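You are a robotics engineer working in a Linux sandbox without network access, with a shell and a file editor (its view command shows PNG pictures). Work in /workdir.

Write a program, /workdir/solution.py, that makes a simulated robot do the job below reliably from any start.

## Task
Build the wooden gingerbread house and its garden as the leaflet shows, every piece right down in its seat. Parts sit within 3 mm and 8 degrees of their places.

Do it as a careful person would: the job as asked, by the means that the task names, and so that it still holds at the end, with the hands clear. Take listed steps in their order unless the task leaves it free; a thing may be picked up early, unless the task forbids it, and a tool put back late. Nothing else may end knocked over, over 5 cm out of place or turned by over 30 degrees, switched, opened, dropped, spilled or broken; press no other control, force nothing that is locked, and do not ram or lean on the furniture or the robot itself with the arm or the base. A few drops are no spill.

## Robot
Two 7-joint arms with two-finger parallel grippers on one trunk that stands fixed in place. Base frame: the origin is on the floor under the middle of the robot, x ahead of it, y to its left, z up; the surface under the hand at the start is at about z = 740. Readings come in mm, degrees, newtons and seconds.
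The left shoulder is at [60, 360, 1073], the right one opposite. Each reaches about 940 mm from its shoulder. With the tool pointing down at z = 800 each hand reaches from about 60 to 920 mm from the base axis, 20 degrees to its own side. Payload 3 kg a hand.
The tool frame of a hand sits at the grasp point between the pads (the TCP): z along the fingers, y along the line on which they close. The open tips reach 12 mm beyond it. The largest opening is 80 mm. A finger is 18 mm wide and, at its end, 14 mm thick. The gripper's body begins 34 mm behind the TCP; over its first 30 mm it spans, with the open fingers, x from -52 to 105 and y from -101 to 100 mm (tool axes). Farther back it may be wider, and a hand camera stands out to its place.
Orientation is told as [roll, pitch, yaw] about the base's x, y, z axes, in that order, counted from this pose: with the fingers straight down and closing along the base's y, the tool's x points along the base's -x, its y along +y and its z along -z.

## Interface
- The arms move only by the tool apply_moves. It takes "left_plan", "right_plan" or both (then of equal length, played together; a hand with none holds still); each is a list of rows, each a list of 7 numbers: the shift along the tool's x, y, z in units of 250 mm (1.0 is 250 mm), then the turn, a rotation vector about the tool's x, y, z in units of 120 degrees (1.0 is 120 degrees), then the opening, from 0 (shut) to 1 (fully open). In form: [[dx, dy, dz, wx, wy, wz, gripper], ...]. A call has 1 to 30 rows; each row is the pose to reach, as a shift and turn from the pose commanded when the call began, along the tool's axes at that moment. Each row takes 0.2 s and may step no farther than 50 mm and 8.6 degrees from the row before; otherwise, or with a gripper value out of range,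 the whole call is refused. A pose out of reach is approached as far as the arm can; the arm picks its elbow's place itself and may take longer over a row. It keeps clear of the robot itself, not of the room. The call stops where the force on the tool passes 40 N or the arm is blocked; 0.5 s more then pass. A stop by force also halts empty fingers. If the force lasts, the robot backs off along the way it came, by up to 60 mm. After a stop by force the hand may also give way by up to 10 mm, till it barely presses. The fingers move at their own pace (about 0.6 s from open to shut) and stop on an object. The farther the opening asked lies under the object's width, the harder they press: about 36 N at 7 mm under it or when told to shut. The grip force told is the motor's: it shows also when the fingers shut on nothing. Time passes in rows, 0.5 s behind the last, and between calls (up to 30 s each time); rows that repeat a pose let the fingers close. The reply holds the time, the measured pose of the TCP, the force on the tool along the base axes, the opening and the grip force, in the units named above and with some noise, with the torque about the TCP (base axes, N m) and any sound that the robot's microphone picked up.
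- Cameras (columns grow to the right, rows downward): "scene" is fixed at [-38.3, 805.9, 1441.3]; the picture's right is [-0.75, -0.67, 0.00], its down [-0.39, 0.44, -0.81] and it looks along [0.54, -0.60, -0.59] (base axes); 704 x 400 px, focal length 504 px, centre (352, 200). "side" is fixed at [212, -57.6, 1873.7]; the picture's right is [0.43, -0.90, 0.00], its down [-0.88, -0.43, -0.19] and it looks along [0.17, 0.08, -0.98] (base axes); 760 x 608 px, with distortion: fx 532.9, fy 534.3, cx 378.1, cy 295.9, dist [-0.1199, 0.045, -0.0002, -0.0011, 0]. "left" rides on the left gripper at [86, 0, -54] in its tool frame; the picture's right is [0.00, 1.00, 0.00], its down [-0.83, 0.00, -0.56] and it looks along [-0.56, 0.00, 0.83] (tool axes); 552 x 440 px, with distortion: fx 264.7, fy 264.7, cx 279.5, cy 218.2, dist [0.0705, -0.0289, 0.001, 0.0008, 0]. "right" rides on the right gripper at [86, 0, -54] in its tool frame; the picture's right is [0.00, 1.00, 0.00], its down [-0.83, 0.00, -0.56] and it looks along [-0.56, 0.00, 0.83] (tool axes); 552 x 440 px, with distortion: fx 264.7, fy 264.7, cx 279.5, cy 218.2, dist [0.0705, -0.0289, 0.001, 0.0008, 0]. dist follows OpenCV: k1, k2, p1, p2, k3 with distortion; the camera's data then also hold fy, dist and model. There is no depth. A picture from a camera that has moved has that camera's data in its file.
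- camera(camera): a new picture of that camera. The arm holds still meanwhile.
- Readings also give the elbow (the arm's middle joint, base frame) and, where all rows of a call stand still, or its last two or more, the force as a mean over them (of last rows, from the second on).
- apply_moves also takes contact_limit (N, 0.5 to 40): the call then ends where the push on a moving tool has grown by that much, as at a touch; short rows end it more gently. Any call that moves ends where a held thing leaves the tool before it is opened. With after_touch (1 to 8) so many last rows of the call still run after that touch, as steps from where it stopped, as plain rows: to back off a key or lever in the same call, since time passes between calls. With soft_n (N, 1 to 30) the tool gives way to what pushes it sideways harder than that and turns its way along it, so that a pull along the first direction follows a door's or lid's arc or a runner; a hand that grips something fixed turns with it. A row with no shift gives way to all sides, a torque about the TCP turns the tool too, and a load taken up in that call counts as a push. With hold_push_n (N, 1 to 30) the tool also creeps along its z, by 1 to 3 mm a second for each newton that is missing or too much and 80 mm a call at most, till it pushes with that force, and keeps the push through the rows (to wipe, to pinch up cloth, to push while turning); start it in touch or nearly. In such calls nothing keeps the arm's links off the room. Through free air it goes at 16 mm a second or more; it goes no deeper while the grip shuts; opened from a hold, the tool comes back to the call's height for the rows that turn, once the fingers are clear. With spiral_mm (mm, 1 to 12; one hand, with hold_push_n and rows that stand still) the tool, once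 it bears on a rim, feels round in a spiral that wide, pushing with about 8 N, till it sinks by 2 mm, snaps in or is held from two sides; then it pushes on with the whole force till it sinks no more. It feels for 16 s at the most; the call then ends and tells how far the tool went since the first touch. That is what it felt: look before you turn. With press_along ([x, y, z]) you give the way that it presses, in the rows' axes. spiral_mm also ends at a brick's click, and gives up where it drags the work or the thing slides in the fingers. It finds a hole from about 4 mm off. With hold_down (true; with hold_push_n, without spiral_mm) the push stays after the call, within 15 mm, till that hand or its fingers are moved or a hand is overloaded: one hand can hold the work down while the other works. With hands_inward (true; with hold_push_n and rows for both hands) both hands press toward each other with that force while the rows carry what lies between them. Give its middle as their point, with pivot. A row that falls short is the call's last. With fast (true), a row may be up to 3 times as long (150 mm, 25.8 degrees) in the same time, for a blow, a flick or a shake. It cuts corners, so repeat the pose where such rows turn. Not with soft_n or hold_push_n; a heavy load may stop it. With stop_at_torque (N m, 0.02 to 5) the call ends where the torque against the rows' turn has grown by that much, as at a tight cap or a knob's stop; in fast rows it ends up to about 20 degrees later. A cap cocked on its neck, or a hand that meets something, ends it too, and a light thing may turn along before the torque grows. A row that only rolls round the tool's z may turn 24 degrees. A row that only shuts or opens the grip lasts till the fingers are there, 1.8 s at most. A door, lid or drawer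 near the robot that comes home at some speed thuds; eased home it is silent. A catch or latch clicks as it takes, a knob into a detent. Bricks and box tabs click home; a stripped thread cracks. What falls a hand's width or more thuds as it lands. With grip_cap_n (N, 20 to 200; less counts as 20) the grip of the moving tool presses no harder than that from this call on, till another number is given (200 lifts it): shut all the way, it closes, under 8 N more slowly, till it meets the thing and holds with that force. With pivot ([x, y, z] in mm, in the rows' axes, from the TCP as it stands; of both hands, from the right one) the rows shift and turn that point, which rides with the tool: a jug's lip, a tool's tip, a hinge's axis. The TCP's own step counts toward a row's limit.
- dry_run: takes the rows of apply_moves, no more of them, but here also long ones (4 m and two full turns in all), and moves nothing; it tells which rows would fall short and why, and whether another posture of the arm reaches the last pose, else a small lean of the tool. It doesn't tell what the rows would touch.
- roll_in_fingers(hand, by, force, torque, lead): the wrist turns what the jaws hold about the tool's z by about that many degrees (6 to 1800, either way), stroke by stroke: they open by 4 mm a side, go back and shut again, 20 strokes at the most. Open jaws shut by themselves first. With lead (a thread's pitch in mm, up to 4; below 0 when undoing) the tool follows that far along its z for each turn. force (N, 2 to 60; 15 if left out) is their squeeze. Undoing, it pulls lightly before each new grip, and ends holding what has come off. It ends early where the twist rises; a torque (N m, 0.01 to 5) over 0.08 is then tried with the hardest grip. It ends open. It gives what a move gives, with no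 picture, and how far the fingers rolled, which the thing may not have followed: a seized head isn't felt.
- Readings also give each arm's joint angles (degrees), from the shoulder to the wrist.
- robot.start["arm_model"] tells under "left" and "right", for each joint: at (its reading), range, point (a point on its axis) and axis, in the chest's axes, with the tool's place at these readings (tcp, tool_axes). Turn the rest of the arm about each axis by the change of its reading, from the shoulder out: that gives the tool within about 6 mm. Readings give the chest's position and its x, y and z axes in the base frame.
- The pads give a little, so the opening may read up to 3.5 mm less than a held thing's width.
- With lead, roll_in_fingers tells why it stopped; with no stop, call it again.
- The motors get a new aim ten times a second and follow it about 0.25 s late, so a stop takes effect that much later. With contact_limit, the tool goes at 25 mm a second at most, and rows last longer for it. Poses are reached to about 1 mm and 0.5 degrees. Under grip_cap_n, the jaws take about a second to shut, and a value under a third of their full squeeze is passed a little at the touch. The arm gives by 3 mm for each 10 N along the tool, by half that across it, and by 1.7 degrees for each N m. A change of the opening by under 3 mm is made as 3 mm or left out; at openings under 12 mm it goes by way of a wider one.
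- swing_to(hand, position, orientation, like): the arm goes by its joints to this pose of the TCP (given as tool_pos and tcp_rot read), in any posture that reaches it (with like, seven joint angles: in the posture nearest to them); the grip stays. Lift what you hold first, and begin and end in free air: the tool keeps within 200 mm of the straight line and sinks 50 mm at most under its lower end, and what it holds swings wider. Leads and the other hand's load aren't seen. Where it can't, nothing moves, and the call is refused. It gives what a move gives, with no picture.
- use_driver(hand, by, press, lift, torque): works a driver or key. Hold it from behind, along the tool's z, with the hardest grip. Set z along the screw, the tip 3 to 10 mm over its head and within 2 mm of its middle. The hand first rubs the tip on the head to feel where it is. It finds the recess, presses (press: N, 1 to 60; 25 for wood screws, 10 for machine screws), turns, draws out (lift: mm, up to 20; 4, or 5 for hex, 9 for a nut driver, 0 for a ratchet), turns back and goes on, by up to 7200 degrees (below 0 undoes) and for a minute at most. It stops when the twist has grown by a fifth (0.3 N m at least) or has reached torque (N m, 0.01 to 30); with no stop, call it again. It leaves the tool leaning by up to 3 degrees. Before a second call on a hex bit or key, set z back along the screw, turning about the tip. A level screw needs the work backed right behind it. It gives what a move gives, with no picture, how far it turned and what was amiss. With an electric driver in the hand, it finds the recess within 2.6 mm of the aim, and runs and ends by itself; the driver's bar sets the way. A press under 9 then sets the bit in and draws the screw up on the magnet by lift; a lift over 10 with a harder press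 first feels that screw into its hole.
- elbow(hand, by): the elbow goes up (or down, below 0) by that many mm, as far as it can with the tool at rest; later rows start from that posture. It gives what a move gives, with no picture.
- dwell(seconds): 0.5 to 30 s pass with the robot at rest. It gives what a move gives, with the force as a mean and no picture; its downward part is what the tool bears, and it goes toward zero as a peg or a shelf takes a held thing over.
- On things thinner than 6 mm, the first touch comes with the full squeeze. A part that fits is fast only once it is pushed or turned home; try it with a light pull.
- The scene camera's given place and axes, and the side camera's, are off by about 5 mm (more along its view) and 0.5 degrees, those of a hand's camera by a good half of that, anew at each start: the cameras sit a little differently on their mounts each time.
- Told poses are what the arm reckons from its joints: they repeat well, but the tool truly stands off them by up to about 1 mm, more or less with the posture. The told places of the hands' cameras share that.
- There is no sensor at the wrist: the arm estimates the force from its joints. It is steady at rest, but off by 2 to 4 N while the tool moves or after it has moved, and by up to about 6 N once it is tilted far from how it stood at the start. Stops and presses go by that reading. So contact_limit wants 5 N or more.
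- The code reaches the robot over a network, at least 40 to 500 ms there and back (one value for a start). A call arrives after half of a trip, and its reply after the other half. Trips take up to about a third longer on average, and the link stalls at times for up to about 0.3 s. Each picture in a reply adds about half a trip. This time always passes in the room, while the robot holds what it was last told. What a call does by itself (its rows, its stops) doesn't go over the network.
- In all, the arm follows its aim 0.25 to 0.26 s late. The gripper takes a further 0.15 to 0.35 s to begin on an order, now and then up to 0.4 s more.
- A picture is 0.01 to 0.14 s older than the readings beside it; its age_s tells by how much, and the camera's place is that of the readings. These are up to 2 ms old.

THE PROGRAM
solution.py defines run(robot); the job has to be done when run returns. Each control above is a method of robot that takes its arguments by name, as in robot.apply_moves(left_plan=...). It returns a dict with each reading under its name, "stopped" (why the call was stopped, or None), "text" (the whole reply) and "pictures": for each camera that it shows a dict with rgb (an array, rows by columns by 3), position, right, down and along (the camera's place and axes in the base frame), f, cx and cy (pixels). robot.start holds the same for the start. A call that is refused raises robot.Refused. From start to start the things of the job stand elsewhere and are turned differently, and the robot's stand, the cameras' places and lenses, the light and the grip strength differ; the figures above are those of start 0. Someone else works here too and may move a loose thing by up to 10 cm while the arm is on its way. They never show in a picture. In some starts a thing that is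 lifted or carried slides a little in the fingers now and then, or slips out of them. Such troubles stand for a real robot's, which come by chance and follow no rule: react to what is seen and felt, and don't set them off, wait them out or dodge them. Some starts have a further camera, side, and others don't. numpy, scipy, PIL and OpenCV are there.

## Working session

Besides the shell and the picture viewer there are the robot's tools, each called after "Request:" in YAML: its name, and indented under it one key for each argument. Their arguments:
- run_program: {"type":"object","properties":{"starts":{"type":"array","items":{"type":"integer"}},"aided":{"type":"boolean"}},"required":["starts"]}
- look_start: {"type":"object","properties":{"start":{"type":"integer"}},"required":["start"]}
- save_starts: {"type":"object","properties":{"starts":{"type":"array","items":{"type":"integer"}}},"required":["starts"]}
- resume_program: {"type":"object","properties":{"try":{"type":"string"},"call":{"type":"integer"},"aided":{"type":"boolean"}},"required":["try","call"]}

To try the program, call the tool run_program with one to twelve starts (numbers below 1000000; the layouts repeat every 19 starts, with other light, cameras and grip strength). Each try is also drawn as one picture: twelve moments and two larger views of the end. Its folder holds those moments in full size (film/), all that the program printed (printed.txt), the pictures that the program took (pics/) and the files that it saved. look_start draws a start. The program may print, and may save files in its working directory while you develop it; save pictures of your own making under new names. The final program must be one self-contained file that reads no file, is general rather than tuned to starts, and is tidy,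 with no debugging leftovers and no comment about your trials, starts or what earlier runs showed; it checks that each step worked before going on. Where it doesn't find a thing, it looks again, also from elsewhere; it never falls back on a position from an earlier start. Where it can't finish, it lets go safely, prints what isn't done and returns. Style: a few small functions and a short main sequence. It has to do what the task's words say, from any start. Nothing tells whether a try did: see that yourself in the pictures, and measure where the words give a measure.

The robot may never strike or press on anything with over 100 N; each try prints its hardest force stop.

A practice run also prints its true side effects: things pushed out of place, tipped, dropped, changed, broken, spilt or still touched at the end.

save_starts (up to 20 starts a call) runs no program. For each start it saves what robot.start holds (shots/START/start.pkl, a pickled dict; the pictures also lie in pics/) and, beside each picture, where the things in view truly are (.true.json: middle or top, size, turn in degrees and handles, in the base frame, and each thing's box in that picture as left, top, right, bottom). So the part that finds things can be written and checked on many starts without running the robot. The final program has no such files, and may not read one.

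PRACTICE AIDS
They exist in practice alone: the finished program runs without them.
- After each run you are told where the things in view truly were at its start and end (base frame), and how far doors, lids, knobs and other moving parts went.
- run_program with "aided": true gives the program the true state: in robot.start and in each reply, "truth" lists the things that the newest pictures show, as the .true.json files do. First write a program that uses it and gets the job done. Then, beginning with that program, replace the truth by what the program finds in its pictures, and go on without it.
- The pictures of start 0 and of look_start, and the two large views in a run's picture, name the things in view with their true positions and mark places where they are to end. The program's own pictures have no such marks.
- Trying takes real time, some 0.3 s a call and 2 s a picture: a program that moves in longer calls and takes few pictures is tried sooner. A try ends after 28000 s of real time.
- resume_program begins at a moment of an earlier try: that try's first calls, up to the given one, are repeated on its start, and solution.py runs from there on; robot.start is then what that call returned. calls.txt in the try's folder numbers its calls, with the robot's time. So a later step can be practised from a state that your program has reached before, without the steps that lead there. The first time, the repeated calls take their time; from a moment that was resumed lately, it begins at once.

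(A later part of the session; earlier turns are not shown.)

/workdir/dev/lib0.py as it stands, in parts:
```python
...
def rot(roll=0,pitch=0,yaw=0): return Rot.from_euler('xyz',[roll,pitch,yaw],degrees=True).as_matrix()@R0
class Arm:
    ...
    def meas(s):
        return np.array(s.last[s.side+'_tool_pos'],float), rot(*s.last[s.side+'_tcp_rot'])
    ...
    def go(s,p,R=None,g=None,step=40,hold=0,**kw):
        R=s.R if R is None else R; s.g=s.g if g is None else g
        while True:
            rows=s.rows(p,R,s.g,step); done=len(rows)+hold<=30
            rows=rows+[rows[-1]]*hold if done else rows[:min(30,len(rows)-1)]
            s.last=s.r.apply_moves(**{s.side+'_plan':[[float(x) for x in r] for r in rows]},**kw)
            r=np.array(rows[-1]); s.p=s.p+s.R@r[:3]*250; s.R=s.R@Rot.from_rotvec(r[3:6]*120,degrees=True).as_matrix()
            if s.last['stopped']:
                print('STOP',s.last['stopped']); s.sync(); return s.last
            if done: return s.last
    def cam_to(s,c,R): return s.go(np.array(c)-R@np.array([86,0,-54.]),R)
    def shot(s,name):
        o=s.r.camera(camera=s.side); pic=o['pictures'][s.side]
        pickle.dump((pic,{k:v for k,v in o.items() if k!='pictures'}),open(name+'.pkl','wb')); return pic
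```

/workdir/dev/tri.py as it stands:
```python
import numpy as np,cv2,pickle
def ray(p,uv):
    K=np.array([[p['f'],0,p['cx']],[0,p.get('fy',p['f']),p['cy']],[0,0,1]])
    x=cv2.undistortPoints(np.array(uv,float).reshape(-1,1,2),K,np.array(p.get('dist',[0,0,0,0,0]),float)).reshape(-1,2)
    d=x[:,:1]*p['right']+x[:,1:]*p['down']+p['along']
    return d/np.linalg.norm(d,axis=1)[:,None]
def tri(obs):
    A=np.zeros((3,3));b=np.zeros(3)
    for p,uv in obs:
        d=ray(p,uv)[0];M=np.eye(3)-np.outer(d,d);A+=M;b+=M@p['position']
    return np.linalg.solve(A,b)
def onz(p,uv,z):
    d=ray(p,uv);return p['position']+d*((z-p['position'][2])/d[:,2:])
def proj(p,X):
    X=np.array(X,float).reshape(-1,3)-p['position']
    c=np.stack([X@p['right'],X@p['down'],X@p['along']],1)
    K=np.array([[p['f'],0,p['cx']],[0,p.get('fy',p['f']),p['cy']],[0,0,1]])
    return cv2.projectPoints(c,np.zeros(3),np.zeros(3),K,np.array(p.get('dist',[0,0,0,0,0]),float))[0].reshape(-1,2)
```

View /workdir/runs/002_start0/film.png

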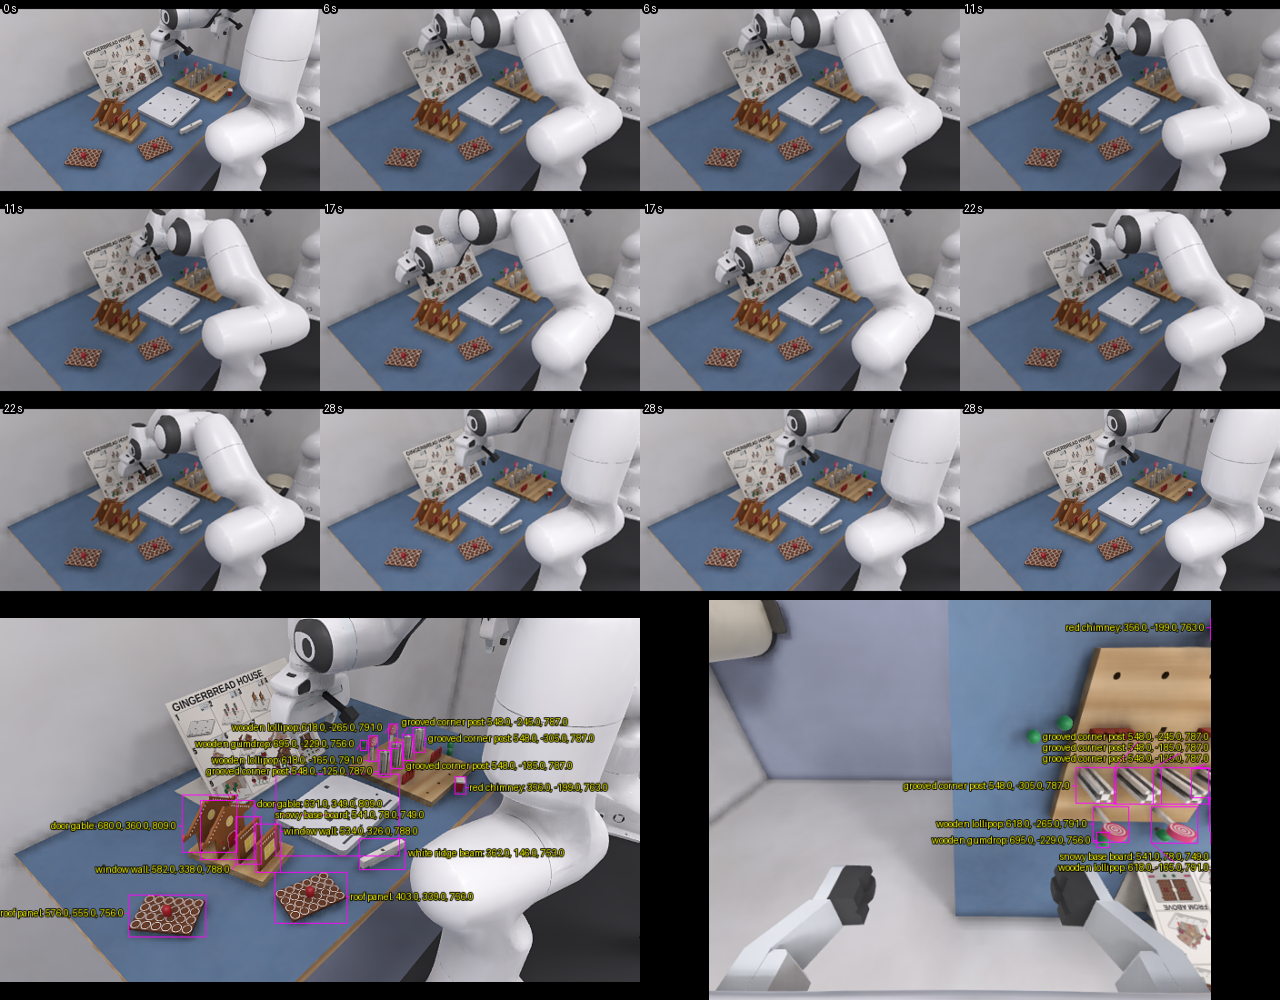

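```bash
cd /workdir/dev; python3 - <<'EOF'
s=open('lib0.py').read()
s=s.replace("if s.last['stopped']:\n                print('STOP',s.last['stopped'])","if s.last['stopped'] or 'out of reach' in s.last['text']:\n                print('STOP',s.last['stopped'],[l for l in s.last['text'].split(chr(10)) if 'reach' in l])")
s+='''
def look(A,target,dist,pitch,yaw,name,up=True):
    R=Rot.from_euler('z',yaw,degrees=True).as_matrix()@rot(0,pitch,0); al=R@np.array([-0.56,0,0.83])
    c=np.array(target,float)-al*dist; p=c-R@np.array([86,0,-54.])
    if up:
        A.go([A.p[0],A.p[1],max(A.p[2],930)]); A.go([p[0],p[1],max(p[2],930)],R)
    A.go(p,R,hold=2); A.shot(name); print(name,np.round(A.p-A.meas()[0],1),np.round(p),A.last[A.side+'_joint angles'],[l for l in A.last['text'].split(chr(10)) if 'allow' in l])
'''
open('lib0.py','w').write(s)
EOF
cat lib0.py > ../solution.py; cat >> ../solution.py <<'EOF'
def run(robot):
    L=Arm(robot,'left'); Q=Arm(robot,'right')
    print(robot.start['truth'])
    Q.go([450,-500,1050])
    look(L,[541,78,758],260,34,0,'board0')
    look(L,[541,78,758],260,0,0,'board1')
    look(L,[541,78,758],260,0,80,'board2')
    look(L,[541,78,758],260,0,-80,'board3')
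    look(L,[500,130,758],150,20,0,'board4')
    look(L,[500,30,758],150,20,0,'board5')
    look(L,[590,80,758],150,20,0,'board6')
    look(L,[362,146,755],130,-15,-14,'beam0')
    look(L,[362,146,755],130,-15,-104,'beam1')
    look(L,[362,146,755],130,25,-14,'beam2')
    look(L,[403,339,750],140,-15,-19,'roof0')
    look(L,[403,339,750],150,30,-19,'roof1')
    look(L,[403,339,750],140,-15,-109,'roof2')
    look(L,[534,326,800],170,-20,13,'wall0')
    look(L,[631,349,830],190,-15,13,'gable0')
    look(L,[631,349,830],190,30,13,'gable1')
    look(L,[631,349,830],190,0,-60,'gable2')
    look(L,[655,349,830],190,0,-77,'gable3')
    look(L,[680,360,820],190,0,-130,'gable4')
    L.go([L.p[0],L.p[1],1000]); L.go([450,450,1050],rot())
    look(Q,[500,-215,770],280,30,0,'tray0')
    look(Q,[548,-185,820],130,30,0,'post0')
    look(Q,[548,-185,800],150,-20,0,'post1')
    look(Q,[548,-305,800],150,-15,60,'post2')
    look(Q,[618,-265,810],140,-10,0,'lolly0')
    look(Q,[618,-265,800],140,-15,100,'lolly1')
    look(Q,[480,-280,770],135,-15,0,'fence0')
    look(Q,[480,-280,770],150,25,0,'fence1')
    look(Q,[356,-199,765],130,-25,30,'chim0')
    look(Q,[356,-199,765],130,20,0,'chim1')
    look(Q,[480,-390,755],130,-25,30,'gum0')
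    Q.go([Q.p[0],Q.p[1],1000])
EOF
```

```text
(no output)
```

Request:
run_program:
  starts: [0]
  aided: true

```text
start 0: the program ran to its end; ended at 178 s after 124 calls; force stops 0; side effects: none; picture: runs/003_start0/film.png
truly, at the start (base frame, mm): snowy base board middle [541.0, 78.0, 749.0], turned -86.0 degrees; grooved corner post middle [548.0, -125.0, 787.0], turned -90.0 degrees; grooved corner post middle [548.0, -185.0, 787.0], turned -90.0 degrees; grooved corner post middle [548.0, -245.0, 787.0], turned -90.0 degrees; grooved corner post middle [548.0, -305.0, 787.0], turned -90.0 degrees; window wall middle [534.0, 326.0, 788.0], turned -77.0 degrees; window wall middle [582.0, 338.0, 788.0], turned -77.0 degrees; door gable middle [631.0, 349.0, 809.0], turned -77.0 degrees; door gable middle [680.0, 360.0, 809.0], turned -77.0 degrees; white ridge beam middle [362.0, 146.0, 753.0], turned -14.0 degrees; roof panel middle [403.0, 339.0, 756.0], turned -19.0 degrees; roof panel middle [576.0, 555.0, 756.0], turned -56.0 degrees; red chimney middle [356.0, -199.0, 763.0], turned -59.0 degrees; wooden lollipop middle [618.0, -165.0, 791.0], turned -90.0 degrees; wooden lollipop middle [618.0, -265.0, 791.0], turned -90.0 degrees; wooden gumdrop middle [695.0, -229.0, 756.0], turned -172.0 degrees
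truly, at the end (base frame, mm): snowy base board middle [541.0, 78.0, 749.0], turned -86.0 degrees; grooved corner post middle [548.0, -125.0, 787.0], turned -90.0 degrees; grooved corner post middle [548.0, -185.0, 787.0], turned -90.0 degrees; grooved corner post middle [548.0, -245.0, 787.0], turned -90.0 degrees; grooved corner post middle [548.0, -305.0, 787.0], turned -90.0 degrees; window wall middle [534.0, 326.0, 788.0], turned -77.0 degrees; window wall middle [582.0, 338.0, 788.0], turned -77.0 degrees; door gable middle [631.0, 349.0, 809.0], turned -77.0 degrees; door gable middle [680.0, 360.0, 809.0], turned -77.0 degrees; white ridge beam middle [362.0, 146.0, 753.0], turned -14.0 degrees; roof panel middle [403.0, 339.0, 756.0], turned -19.0 degrees; roof panel middle [576.0, 555.0, 756.0], turned -56.0 degrees; red chimney middle [356.0, -199.0, 763.0], turned -59.0 degrees; wooden lollipop middle [618.0, -165.0, 791.0], turned -90.0 degrees; wooden lollipop middle [618.0, -265.0, 791.0], turned -90.0 degrees; wooden gumdrop middle [695.0, -229.0, 756.0], turned -172.0 degrees
.] [8.4, 24.7, -10.7, 107.9, 6.1, 47.9, -135.3] ["left joints allow a turn about the tool's z of: [80.0, -280.0]"]
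tray0 [-0.5  0.3 -0.6] [ 528. -215.  960.] [6.5, 15.0, 8.3, 113.7, 5.5, 80.4, 13.0] ["right joints allow a turn about the tool's z of: [110.0, -270.0]"]
post0 [-0.2  0.6 -0.7] [ 586. -185.  860.] [8.6, 33.8, 8.1, 100.7, 3.9, 74.6, 14.7] ["right joints allow a turn about the tool's z of: [110.0, -260.0]"]
post1 [ 0.1  0.7 -0.3] [ 526. -185.  867.] [15.2, 11.0, -0.3, 145.4, -49.8, 6.6, 63.7] ["right joints allow a turn about the tool's z of: [150.0, -290.0]"]
post2 [0.1 0.6 0.1] [ 540. -319.  869.] [6.9, 8.7, -1.6, 144.5, 35.1, 21.7, -86.7] ["right joints allow a turn about the tool's z of: [210.0, -130.0]"]
lolly0 [-0.  -0.1 -0.5] [ 615. -265.  873.] [16.6, 17.5, -6.4, 132.0, -0.1, 20.6, 10.7] ["right joints allow a turn about the tool's z of: [150.0, -260.0]"]
lolly1 [-0.3 -0.2 -0.1] [ 620. -274.  862.] [-4.0, 22.3, 10.3, 122.7, 18.5, 37.8, -109.5] ["right joints allow a turn about the tool's z of: [240.0, -150.0]"]
fence0 [-0.3  0.5 -0.2] [ 475. -280.  829.] [-2.6, 11.2, 2.6, 153.5, -63.5, 0.4, 63.5] ["right joints allow a turn about the tool's z of: [160.0, -280.0]"]
fence1 [ 0.  -0.3  0.1] [ 512. -280.  833.] [-7.1, 21.9, 15.8, 126.7, -2.4, 57.1, 10.6] ["right joints allow a turn about the tool's z of: [110.0, -260.0]"]
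STOP None ['right hand out of reach, approached as far as the arm can: row 8 (row 8: joint 4 at its end (1 is at the shoulder); short by 6.0 mm and 2.0 degrees)']
chim0 [-0.5 -0.8 -0.5] [ 347. -204.  819.] [-43.1, -48.4, 103.8, 167.0, 127.0, 37.1, -82.3] ["right joints allow a turn about the tool's z of: [270.0, -160.0]"]
STOP None ['right hand out of reach, approached as far as the arm can: row 4 (row 4: joint 5, 6 at its end (1 is at the shoulder); short by 6.0 mm and 9.0 degrees)']
STOP None ['right hand out of reach, approached as far as the arm can: row 1 (row 1: joint 5, 6 at its end (1 is at the shoulder); short by 14.0 mm and 4.0 degrees)']
chim1 [0. 0. 0.] [ 387. -199.  811.] [140.2, -10.7, -108.4, 137.9, 163.8, -32.9, -151.6] ["right joints allow a turn about the tool's z of: [270.0, -60.0]"]
STOP None ['right hand out of reach, approached as far as the arm can: row 1 (row 1: joint 5, 6 at its end (1 is at the shoulder); short by 11.0 mm and 0.0 degrees)']
gum0 [ 0.7  0.4 -0.9] [ 471. -395.  809.] [126.9, -24.2, -129.8, 141.2, 128.4, -3.6, -167.6] ["right joints allow a turn about the tool's z of: [330.0, -70.0]"]
```

```bash
cd /workdir/dev; cat > mont.py <<'EOF'
import sys,pickle,cv2,numpy as np
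def mont(ims,out,cols=2):
    h=max(i.shape[0] for i in ims);w=max(i.shape[1] for i in ims)
    ims=[cv2.copyMakeBorder(i,0,h-i.shape[0],0,w-i.shape[1],cv2.BORDER_CONSTANT) for i in ims]
    while len(ims)%cols: ims.append(ims[0]*0)
    cv2.imwrite(out,np.vstack([np.hstack(ims[k:k+cols]) for k in range(0,len(ims),cols)]))
if __name__=='__main__':
    d,out,sc,cols=sys.argv[1],sys.argv[2],float(sys.argv[3]),int(sys.argv[4]); ims=[]
    for n in sys.argv[5:]:
        crop=None
        if ':' in n: n,c=n.split(':'); crop=[int(x) for x in c.split(',')]
        p=pickle.load(open(f'{d}/{n}.pkl','rb'))[0]; im=p['rgb'][:,:,::-1]
        if crop: im=im[crop[1]:crop[3],crop[0]:crop[2]]
        im=cv2.resize(im[::-1,::-1],None,fx=sc,fy=sc,interpolation=cv2.INTER_CUBIC); cv2.putText(im,n,(5,15),0,.5,(0,255,255)); ims.append(im)
    mont(ims,out,cols)
EOF
R=../runs/003_start0; python3 mont.py $R ../pics/a.png 1.3 2 board0 board4 tray0 gable0;  python3 mont.py $R ../pics/b.png 2 3 beam0:150,120,410,320 beam1:150,120,410,320 beam2:150,120,410,320 roof0:150,120,410,320 roof1:150,120,410,320 roof2:150,120,410,320 post0:150,120,410,320 post1:150,120,410,320 post2:150,120,410,320; python3 mont.py $R ../pics/c.png 2 3 lolly0:150,120,410,320 lolly1:150,120,410,320 fence0:150,120,410,320 fence1:150,120,410,320 chim0:150,120,410,320 chim1:150,120,410,320 gum0:150,120,410,320 wall0:150,120,410,320 gable3:150,120,410,320; head -c 1500 $R/printed.txt
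```

```text
[{'name': 'snowy base board', 'centre': [541.0, 78.0, 749.0], 'size': [260.0, 210.0, 18.0], 'yaw': -86.0, 'tilt': 0, 'foot_top_z': [740.0, 758.0]}, {'name': 'grooved corner post', 'centre': [548.0, -125.0, 787.0], 'size': [20.0, 20.0, 82.0], 'yaw': -90.0, 'tilt': 0, 'foot_top_z': [745.0, 828.0]}, {'name': 'grooved corner post', 'centre': [548.0, -185.0, 787.0], 'size': [20.0, 20.0, 82.0], 'yaw': -90.0, 'tilt': 0, 'foot_top_z': [745.0, 828.0]}, {'name': 'grooved corner post', 'centre': [548.0, -245.0, 787.0], 'size': [20.0, 20.0, 82.0], 'yaw': -90.0, 'tilt': 0, 'foot_top_z': [745.0, 828.0]}, {'name': 'grooved corner post', 'centre': [548.0, -305.0, 787.0], 'size': [20.0, 20.0, 82.0], 'yaw': -90.0, 'tilt': 0, 'foot_top_z': [745.0, 828.0]}, {'name': 'window wall', 'centre': [534.0, 326.0, 788.0], 'size': [79.0, 6.0, 86.0], 'yaw': -77.0, 'tilt': 0, 'foot_top_z': [745.0, 831.0]}, {'name': 'window wall', 'centre': [582.0, 338.0, 788.0], 'size': [79.0, 6.0, 86.0], 'yaw': -77.0, 'tilt': 0, 'foot_top_z': [745.0, 831.0]}, {'name': 'door gable', 'centre': [631.0, 349.0, 809.0], 'size': [180.0, 6.0, 128.0], 'yaw': -77.0, 'tilt': 0, 'foot_top_z': [745.0, 872.0]}, {'name': 'door gable', 'centre': [680.0, 360.0, 809.0], 'size': [180.0, 6.0, 128.0], 'yaw': -77.0, 'tilt': 0, 'foot_top_z': [745.0, 872.0]}, {'name': 'white ridge beam', 'centre': [362.0, 146.0, 753.0], 'size': [14.0, 120.0, 26.0], 'yaw': -14.0, 'tilt': 0, 'foot_top_z': [740.0, 766.0]}, {'name': 'roof panel', 'centre': [403.0, 33
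```

View /workdir/pics/a.png

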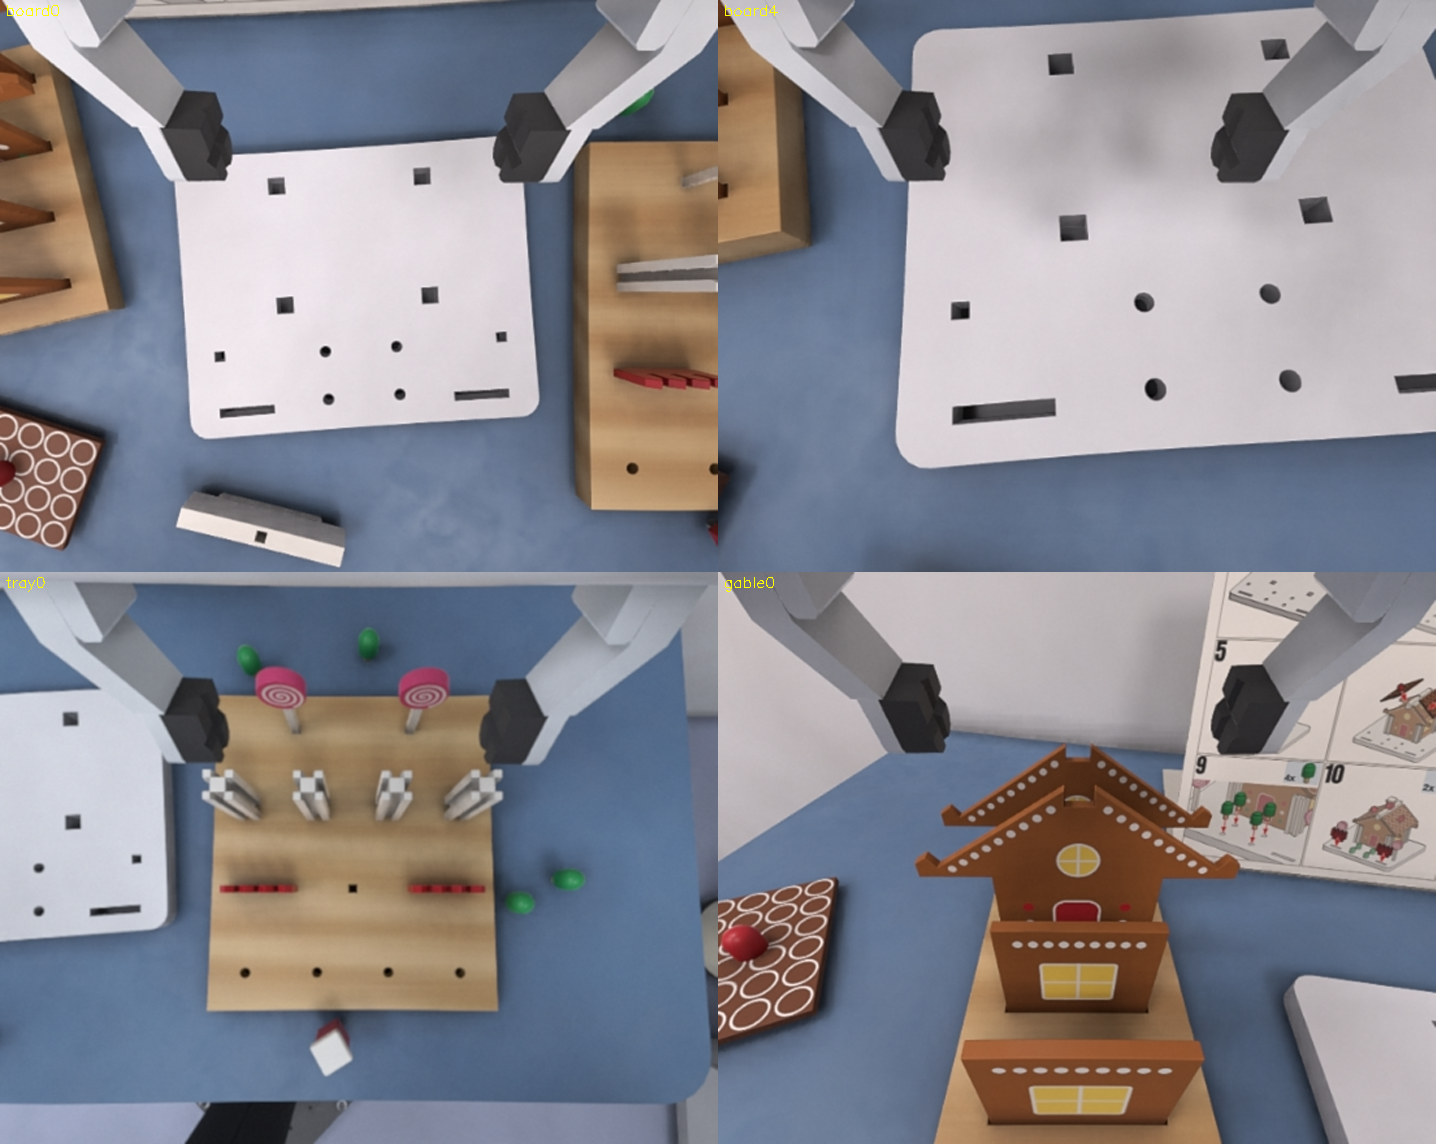

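View /workdir/pics/b.png

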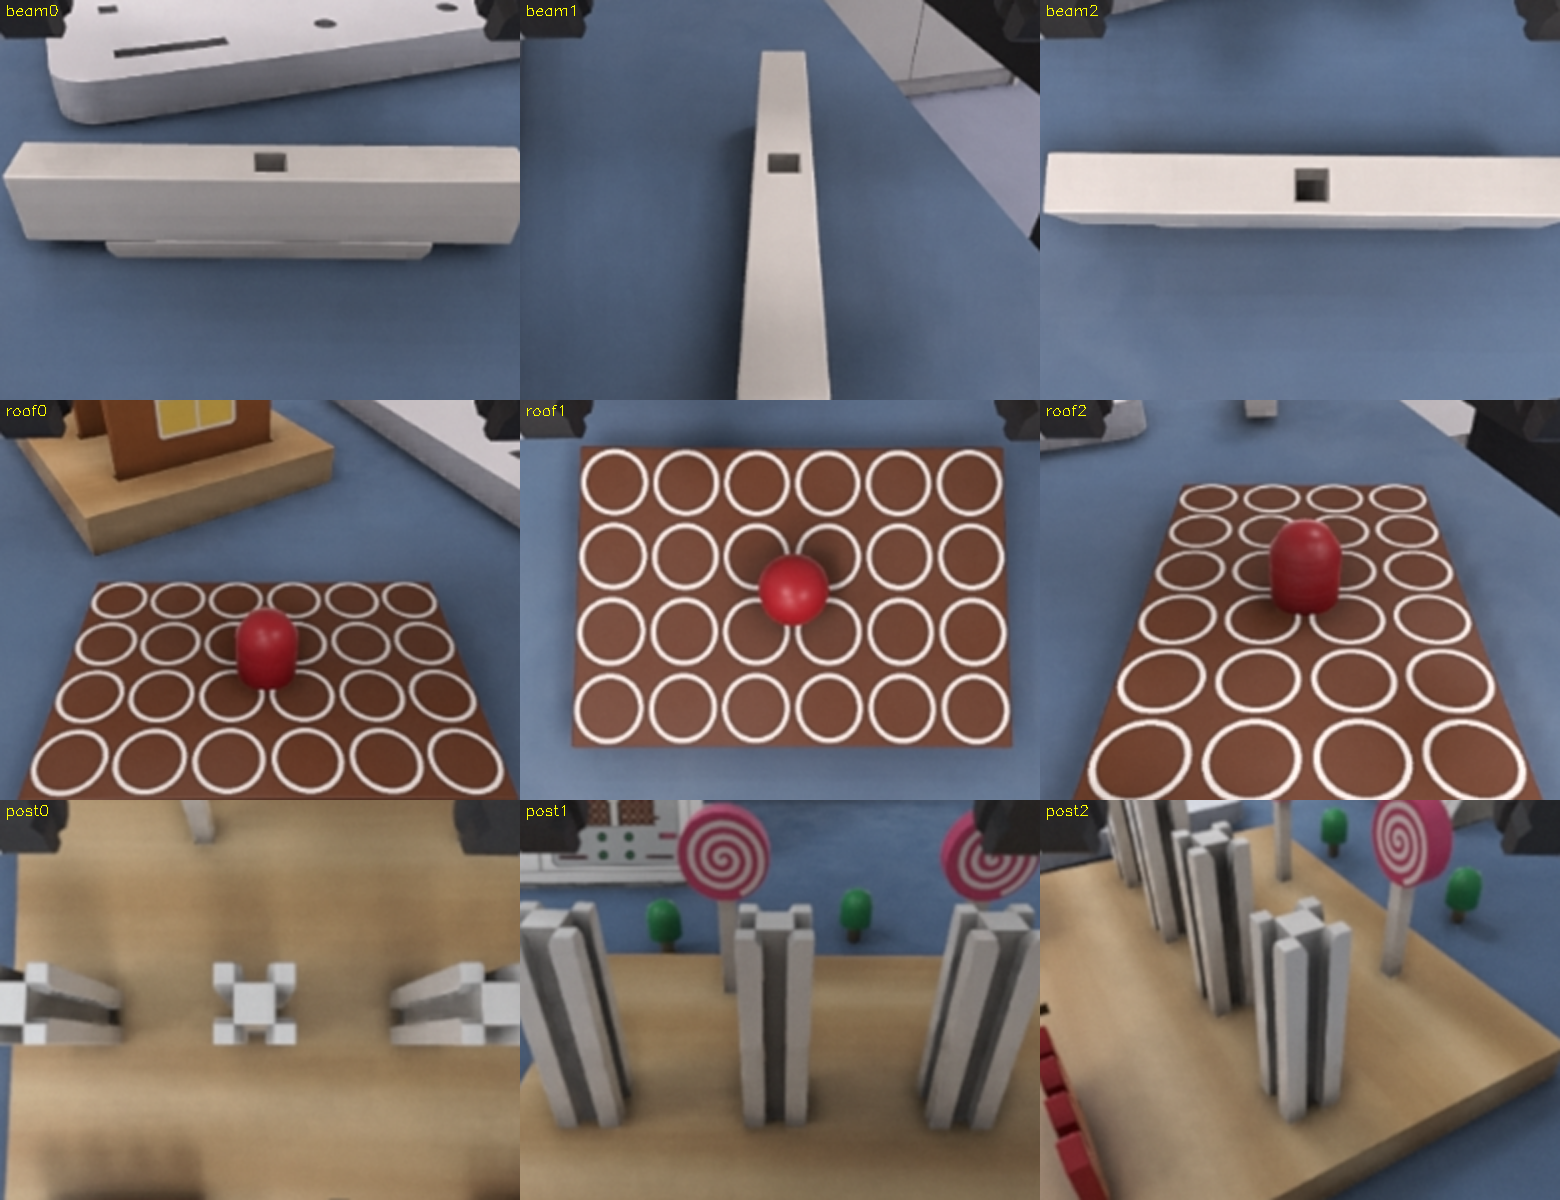

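View /workdir/pics/c.png

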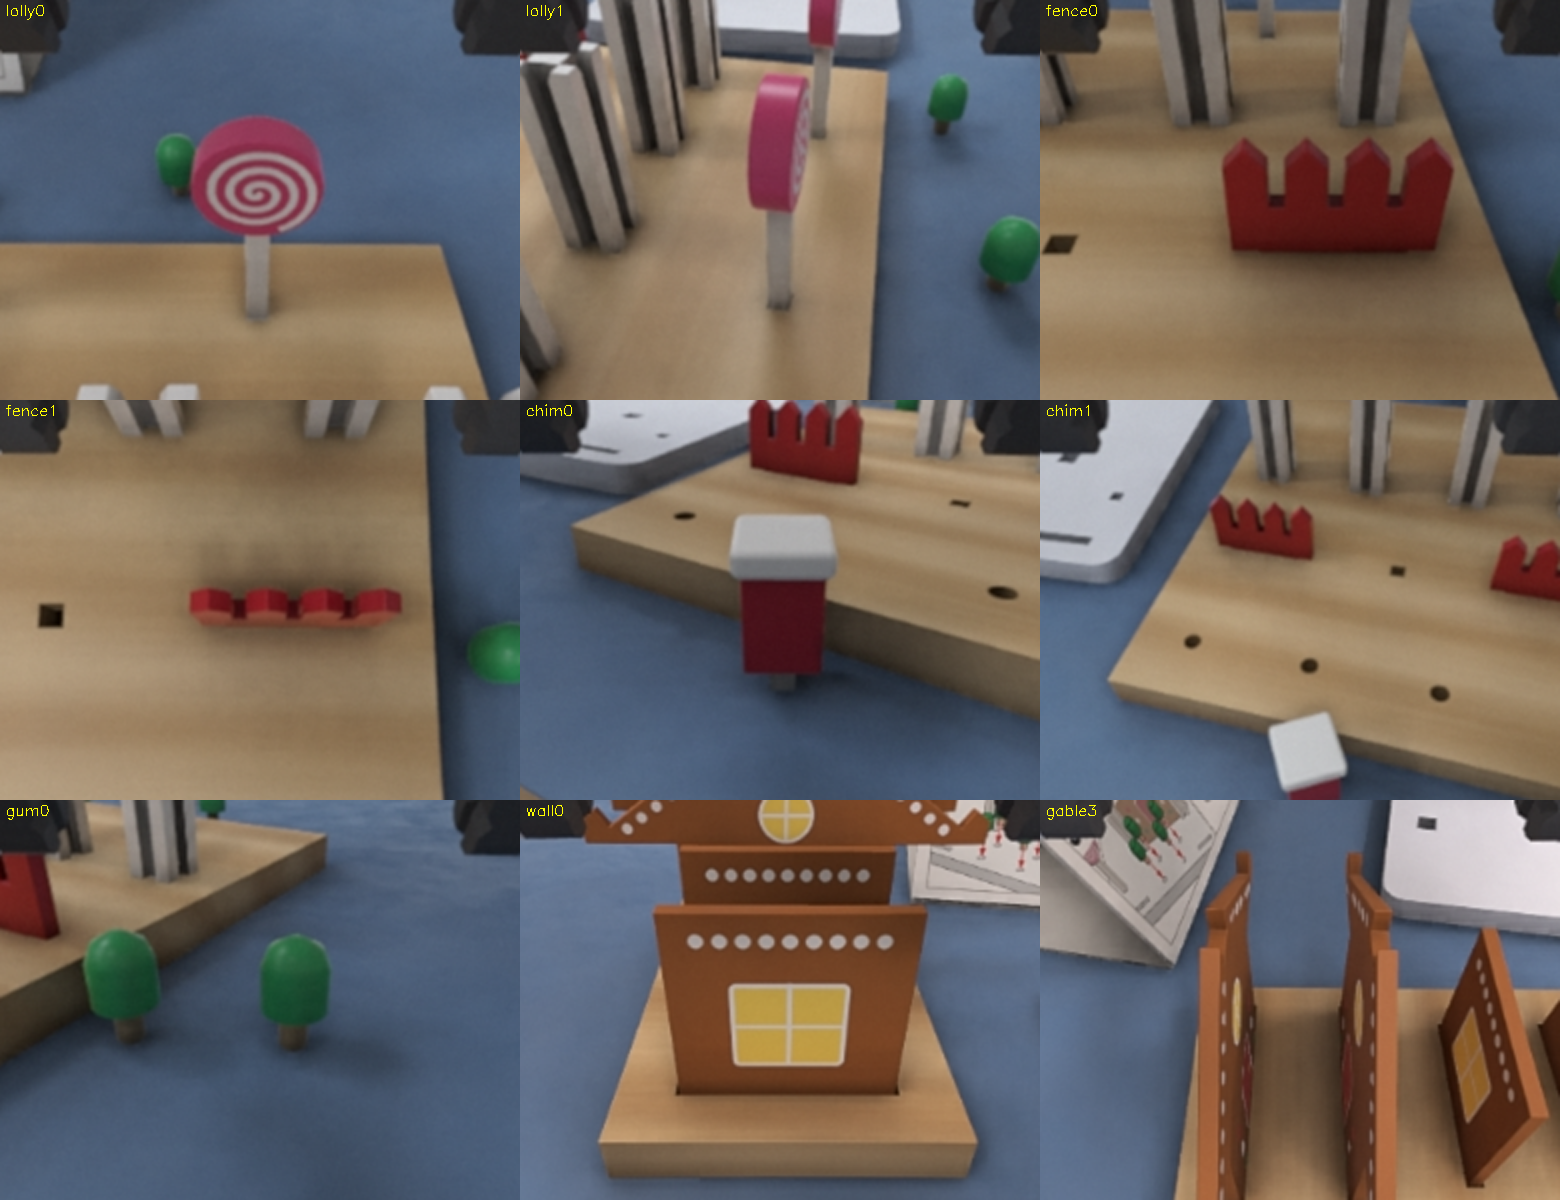

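```bash
cd /workdir/dev; cat > meas.py <<'EOF'
import numpy as np,cv2,pickle
from tri import *
from scipy.spatial.transform import Rotation as Rot
def load(run,n): return pickle.load(open(f'../runs/{run}/{n}.pkl','rb'))
def rect(p,o,u,v,ur,vr,res):
    U,V=np.meshgrid(np.arange(ur[0],ur[1],res),np.arange(vr[1],vr[0],-res))
    X=np.array(o,float)+U[...,None]*np.array(u)+V[...,None]*np.array(v)
    uv=proj(p,X).reshape(*U.shape,2).astype(np.float32)
    return cv2.remap(p['rgb'][:,:,::-1],uv[...,0],uv[...,1],cv2.INTER_CUBIC)
def grid(im,ur,vr,res,step=10):
    im=im.copy()
    for u in np.arange(np.ceil(ur[0]/step)*step,ur[1],step):
        x=int(round((u-ur[0])/res)); im[::4,x]=(0,255,255); cv2.putText(im,'%g'%u,(x+2,12),0,.4,(0,255,0))
    for v in np.arange(np.floor(vr[1]/step)*step,vr[0],-step):
        y=int(round((vr[1]-v)/res)); im[y,::4]=(0,255,255); cv2.putText(im,'%g'%v,(2,y+12),0,.4,(0,255,0))
    return im
EOF
cat > ba0.py <<'EOF'
from meas import *
from scipy.optimize import least_squares
run='003_start0'
P=[load(run,f'board{i}') for i in range(7)]
H0=np.array([(-55,80),(55,80),(-55,-10),(55,-10),(-27,-47),(27,-47),(-27,-83),(27,-83),(-107,-47),(107,-47),(-89,-89),(89,-89)],float)
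def Rz(a): return Rot.from_euler('z',a,degrees=True).as_matrix()
R=Rz(-86);c=np.array([541,78,758.])
obs=[]
for k,(p,o) in enumerate(P):
    print(k,p['position'],o['left_tool_pos'],o['left_tcp_rot'],p['age_s'])
    res=.25; im=rect(p,c,R[:,0],R[:,1],(-130,130),(-105,105),res).astype(float).mean(2)
    for j,h in enumerate(H0):
        x=int((h[0]+130)/res);y=int((105-h[1])/res);wx=int((30 if j>9 else 13)/res);wy=int(13/res)
        w=im[y-wy:y+wy,x-wx:x+wx]
        b=np.r_[w[0],w[-1],w[:,0],w[:,-1]]
        if b.min()<.75*b.max() or b.min()<100: continue
        bg=np.median(b); m=w<bg*.75
        if m.sum()<100: continue
        yy,xx=np.nonzero(m); q=np.array([(xx.mean()+x-wx)*res-130,105-(yy.mean()+y-wy)*res,0])
        obs.append((k,j,proj(p,c+R@q)[0]))
        if k in(4,5): print('  ',j,q[:2].round(2),'size',np.sqrt(m.sum())*res,np.ptp(xx)*res,np.ptp(yy)*res)
def cam(p,x,e=0):
    M=np.stack([p['right'],p['down'],p['along']],1); M2=M@Rot.from_rotvec(x[3:6],degrees=True).as_matrix()
    q=dict(p);q['position']=p['position']+M@x[:3]+e;q['right'],q['down'],q['along']=M2.T;return q
for kin in(0.01,0.5):
  def f(x):
    X=np.c_[x[7:31].reshape(12,2),np.full(12,x[6])]@R.T+c;E=x[31:].reshape(7,3)
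    return np.r_[np.concatenate([proj(cam(P[k][0],x,E[k]),X[j])[0]-uv for k,j,uv in obs])/.2,E.ravel()/kin,x[:3]/3,x[3:6]/.3,x[6]/.7]
  s=least_squares(f,np.r_[np.zeros(7),H0.ravel(),np.zeros(21)])
  print(s.x[:7].round(2),np.std(s.fun[:2*len(obs)])*.2);print(s.x[7:31].reshape(12,2).round(2).tolist());print(s.x[31:].reshape(7,3).round(2).tolist())
  print(np.sqrt(np.diag(np.linalg.inv(s.jac.T@s.jac)))[:7].round(2))
EOF
python3 ba0.py; python3 -c "
import pickle
for i in range(19):
    s=pickle.load(open(f'/workdir/shots/{i}/start.pkl','rb'))['pictures']; print(i,s['left']['cx'],s['left']['cy'],s['left']['dist'],s['right']['f'],s['right']['dist'])" | head -5
```

```text
0 279.5 218.2 [ 0.0705 -0.0289  0.001   0.0008  0.    ] 264.7 [ 0.0705 -0.0289  0.001   0.0008  0.    ]
1 279.5 218.2 [ 0.0705 -0.0289  0.001   0.0008  0.    ] 264.7 [ 0.0705 -0.0289  0.001   0.0008  0.    ]
2 279.5 218.2 [ 0.0705 -0.0289  0.001   0.0008  0.    ] 264.7 [ 0.0705 -0.0289  0.001   0.0008  0.    ]
3 279.5 218.2 [ 0.0705 -0.0289  0.001   0.0008  0.    ] 264.7 [ 0.0705 -0.0289  0.001   0.0008  0.    ]
4 279.5 218.2 [ 0.0705 -0.0289  0.001   0.0008  0.    ] 264.7 [ 0.0705 -0.0289  0.001   0.0008  0.    ]Traceback (most recent call last):
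  File "/workdir/dev/ba0.py", line 10, in <module>
    print(k,p['position'],o['left_tool_pos'],o['left_tcp_rot'],p['age_s'])
                          ~^^^^^^^^^^^^^^^^^
KeyError: 'left_tool_pos'
```

```bash
cd /workdir/dev; python3 -c "
from meas import *
p,o=load('003_start0','board0'); print({k:str(v)[:200] for k,v in o.items()}); print({k:v for k,v in p.items() if k!='rgb'})"; sed -i "s/,o\['left_tool_pos'\],o\['left_tcp_rot'\]//" ba0.py; python3 ba0.py; grep -v "^\[" ../runs/003_start0/printed.txt | cut -c1-110 | head -20
```

```text
{'stopped': 'None', 'text': 'taken', 'taken': '', 'truth': "[{'name': 'snowy base board', 'centre': [541.0, 78.0, 749.0], 'size': [260.0, 210.0, 18.0], 'yaw': -86.0, 'tilt': 0, 'foot_top_z': [740.0, 758.0]}, {'name': 'grooved corner post', 'centre': [548.0, -1"}
{'position': array([ 541. ,   78.8, 1018.4]), 'right': array([ 1.8e-03,  1.0e+00, -3.0e-04]), 'down': array([ 1.    , -0.0018,  0.0027]), 'along': array([ 2.7e-03, -3.0e-04, -1.0e+00]), 'f': 264.7, 'cx': 279.5, 'cy': 218.2, 'fy': 264.7, 'dist': array([ 0.0705, -0.0289,  0.001 ,  0.0008,  0.    ]), 'model': 'radial', 'age_s': 0.071}
0 [ 541.    78.8 1018.4] 0.071
1 [395.1  78.9 973.8] 0.075
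2 [515.8 -64.6 973.9] 0.075
3 [514.8 222.5 973.2] 0.084
4 [463.2 130.5 903.3] 0.073
   0 [-52.28  80.2 ] size 12.676257334087218 12.75 12.75
   2 [-52.53  -8.93] size 12.75245074485685 12.5 12.75
   3 [56.34 -9.24] size 12.484990989183773 12.75 12.5
   4 [-24.81 -45.66] size 7.729812416870153 8.5 8.25
   5 [ 28.65 -45.78] size 7.713624310270756 8.25 8.5
   6 [-24.85 -81.4 ] size 7.73789377027108 8.5 8.5
   7 [ 28.63 -81.46] size 7.73789377027108 8.25 8.5
   8 [-103.35  -43.52] size 7.814249804043892 7.75 7.5
5 [463.1  30.3 904.1] 0.091
   1 [57.63 80.03] size 12.730377056474016 12.75 12.75
   2 [-51.93  -8.69] size 12.789155562428663 12.75 12.75
   3 [57.47 -8.94] size 12.71563997602952 12.75 12.75
   4 [-24.11 -45.49] size 7.8182478855559445 8.75 8.5
   5 [ 29.6  -45.62] size 7.73385414912901 8.75 8.25
   6 [-24.22 -81.27] size 7.830229881682913 8.75 8.5
   7 [ 29.55 -81.38] size 7.745966692414834 8.5 8.25
   9 [107.97 -43.75] size 7.697402159170326 7.5 7.5
   11 [ 90.11 -85.44] size 16.55672068979845 40.25 6.75
6 [553.4  80.4 903.7] 0.084
[ 3.15 -1.73 -0.85 -0.23 -0.15 -0.19 -0.41] 0.18050841262997055
[[-55.52, 80.39], [54.51, 80.47], [-55.43, -9.68], [54.57, -9.51], [-27.33, -46.57], [26.64, -46.51], [-27.3, -82.52], [26.65, -82.48], [-106.33, -44.62], [105.65, -44.43], [-88.38, -86.59], [87.63, -86.44]]
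[[0.0, -0.01, 0.0], [-0.0, 0.01, -0.0], [-0.0, 0.01, 0.0], [0.0, 0.0, -0.0], [-0.0, -0.0, -0.0], [-0.0, 0.01, 0.0], [0.0, -0.0, 0.0]]
[0.1  0.1  0.13 0.02 0.02 0.03 0.11]
[ 3.02 -1.51 -0.99 -0.2  -0.13 -0.18 -0.18] 0.054982436682787975
[[-55.4, 80.45], [54.56, 80.51], [-55.34, -9.61], [54.61, -9.46], [-27.3, -46.55], [26.65, -46.5], [-27.27, -82.49], [26.65, -82.45], [-106.26, -44.6], [105.57, -44.39], [-88.3, -86.52], [87.59, -86.37]]
[[-0.05, -0.37, 0.06], [0.03, 0.14, -0.2], [-0.06, 0.18, 0.13], [0.22, 0.05, 0.02], [-0.15, -0.02, 0.02], [-0.06, 0.15, -0.03], [0.06, -0.13, 0.07]]
[0.42 0.41 0.83 0.04 0.07 0.14 0.56]
board0 [-0.1  0.2 -0. ] [582.  78. 925.] [17.9, 36.6, 7.6, 86.0, 9.3, 88.8, 22.4] ["left joints allow a turn a
board1 [ 0.   0.3 -0.1] [481.  78. 920.] [25.4, 6.5, 8.3, 135.4, -1.4, 38.2, 34.6] ["left joints allow a turn 
board2 [-0.  -0.1 -0.3] [531.  19. 920.] [33.9, 16.9, 2.0, 120.0, -0.6, 43.2, 116.3] ["left joints allow a tur
board3 [0.6 0.1 0.1] [531. 137. 920.] [10.9, 8.6, 14.4, 132.7, -3.0, 39.1, -52.3] ["left joints allow a turn a
board4 [0.1 0.2 0.3] [526. 130. 824.] [16.2, 27.1, 8.1, 118.9, 5.2, 52.5, 20.1] ["left joints allow a turn abo
board5 [-0.   0.5 -0.6] [526.  30. 824.] [22.3, 33.6, 11.1, 108.2, 5.1, 55.8, 28.8] ["left joints allow a turn
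board6 [ 0.1 -0.4 -0.1] [616.  80. 824.] [17.8, 41.6, 8.1, 93.1, 3.0, 63.8, 22.9] ["left joints allow a turn a
beam0 [-0.1  0.5 -0. ] [361. 146. 810.] [-26.3, 16.0, 48.1, 155.6, -98.2, 13.2, 101.9] ["left joints allow a t
beam1 [ 0.6  0.2 -0.1] [362. 147. 810.] [81.6, 11.0, -41.2, 156.5, 69.1, 22.1, -129.0] ["left joints allow a t
beam2 [ 0.1  0.3 -0. ] [396. 138. 798.] [46.2, 19.8, -14.1, 137.8, 16.5, 48.2, 4.1] ["left joints allow a turn
STOP None ['left hand out of reach, approached as far as the arm can: row 3 (row 3: joint 4 at its end (1 is a
roof0 [0. 0. 0.] [395. 342. 812.] [66.4, -3.9, -73.8, 174.2, -24.3, -7.2, -2.6] ["left joints allow a turn abo
roof1 [ 0.3 -0.9  0.8] [438. 327. 810.] [59.9, 27.4, -49.6, 138.4, 18.5, 55.4, -25.8] ["left joints allow a tu
roof2 [ 0.6 -0.6  0.3] [406. 347. 812.] [86.8, -40.2, -108.1, 157.4, -56.0, 32.5, -77.7] ["left joints allow a
wall0 [ 0.1 -0.8  0.6] [497. 317. 879.] [28.5, 2.6, -30.2, 156.2, -51.6, 3.3, 62.4] ["left joints allow a turn
gable0 [ 0.4 -1.5  0.8] [586. 339. 925.] [38.4, 6.5, -35.3, 141.9, -0.9, 18.5, 17.6] ["left joints allow a tur
gable1 [ 0.3 -1.7  1.5] [664. 357. 930.] [18.1, 39.7, -26.3, 83.5, 19.5, 90.9, 0.9] ["left joints allow a turn
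gable2 [ 0.2 -1.2  0.6] [621. 367. 934.] [19.6, 13.6, -20.7, 123.9, 7.0, 43.8, -65.6] ["left joints allow a tu
gable3 [ 0.5 -1.2  0.8] [650. 369. 934.] [16.1, 17.9, -17.7, 117.4, 7.8, 46.0, -83.1] ["left joints allow a tu
gable4 [ 0.2 -1.3  0.8] [693. 376. 924.] [8.4, 24.7, -10.7, 107.9, 6.1, 47.9, -135.3] ["left joints allow a tu
```

```bash
cd /workdir/dev; python3 - <<'EOF'
from meas import *
p,o=load('003_start0','tray0')
im=p['rgb']
print(onz(p,[(552-520/1.3,440-(903-572)/1.3),(552-569/1.3,440-(880-572)/1.3)],762))
print(onz(p,[(552-259/1.3,440-(889-572)/1.3),(552-447/1.3,440-(889-572)/1.3),(552-353/1.3,440-(889-572)/1.3),(552-245/1.3,440-(973-572)/1.3),(552-460/1.3,440-(973-572)/1.3)],758))
print(onz(p,[(552-208/1.3,440-(1010-572)/1.3),(552-498/1.3,440-(1010-572)/1.3),(552-490/1.3,440-(696-572)/1.3)],758))
EOF
cat lib0.py > ../solution.py; cat >> ../solution.py <<'EOF'
def show(A,O,name,p,yaw,drop,g0=0.5,dist=170):
    R=rot(0,0,yaw); p=np.array(p,float); sg=1 if O.side=='left' else -1
    A.go([p[0],p[1],950],R,g=g0); A.go(p+[0,0,30],hold=2); A.shot(name+'_pre'); A.go(p,step=10,hold=2)
    r=A.go(p,g=0,hold=5,grip_cap_n=30); print(name,'grip',r[A.side+'_width'],r[A.side+'_grip_force'],r[A.side+'_ft_force'],list(r['pictures']),np.round(A.meas()[0]-p,1)); A.shot(name+'_grip')
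    A.go(p+[0,0,30],step=8); A.go([p[0],p[1],980]); P=np.array([520,-60*sg,1000.])
    A.go(P,rot(0,0,0),hold=2); A.shot(name+'_own')
    A.go(P,rot(0,0,-90*sg))
    Ro=Rot.from_euler('z',-90*sg,degrees=True).as_matrix()@rot(0,-50,0); al=Ro@np.array([-0.56,0,0.83])
    O.cam_to(P-[0,0,drop]-al*dist,Ro); O.go(O.p,hold=2); O.shot(name+'_a')
    O.go(O.p-al*90); A.go(P,rot(0,0,0),hold=2); O.go(O.p+al*55,hold=2);O.shot(name+'_b')
    O.go(O.p-al*120)
    A.go([p[0],p[1],980],R); A.go(p+[0,0,30]); r=A.go(p+[0,0,0.5],step=5,contact_limit=10); print(name,'back',r['stopped'],np.round(A.meas()[0]-p,1))
    A.go(A.p,g=g0,hold=4); A.go([p[0],p[1],950])
def run(robot):
    L=Arm(robot,'left'); Q=Arm(robot,'right')
    L.go([520,300,1020],Rot.from_euler('z',-90,degrees=True).as_matrix()@rot(0,-50,0))
    for k,(y,pi) in enumerate([(0,0),(-90,0),(90,0)]):
        Q.go([520,-60,1000],rot(0,0,y),hold=2); L.shot(f'hand{k}')
    Q.go([520,-200,1000],rot())
    show(Q,L,'post',[548,-185,815],0,45)
    show(Q,L,'lolly',[618,-265,820],90,40)
    show(Q,L,'fence',[478,-285,780],90,20,g0=.3)
    show(Q,L,'chim',[356,-199,772],31,20,g0=.6)
    show(Q,L,'gum',[695,-229,764],0,20)
    L.go([520,300,1020],rot())
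    Q.go([520,-300,1020],Rot.from_euler('z',90,degrees=True).as_matrix()@rot(0,-50,0))
    show(L,Q,'wall',[534,326,818],-77,40,g0=.3)
    show(L,Q,'gable',[631,349,853],-77,55,g0=.3,dist=220)
    show(L,Q,'beam',[362,146,760],76,15,g0=.5,dist=190)
    show(L,Q,'roof',[403,339,762],-19,15,g0=.5,dist=190)
EOF
```

```text
[[ 465.92226673 -351.999381    762.        ]
 [ 484.73980997 -392.02811497  762.        ]]
[[ 477.94824529 -135.48666869  758.        ]
 [ 477.38343908 -294.0121619   758.        ]
 [ 477.56669207 -214.67885176  758.        ]
 [ 409.30606705 -125.75907095  758.        ]
 [ 408.5801803  -302.59257566  758.        ]]
[[ 380.78424466  -97.1578628   758.        ]
 [ 379.79306075 -331.99246637  758.        ]
 [ 644.0055295  -333.82836791  758.        ]]
```

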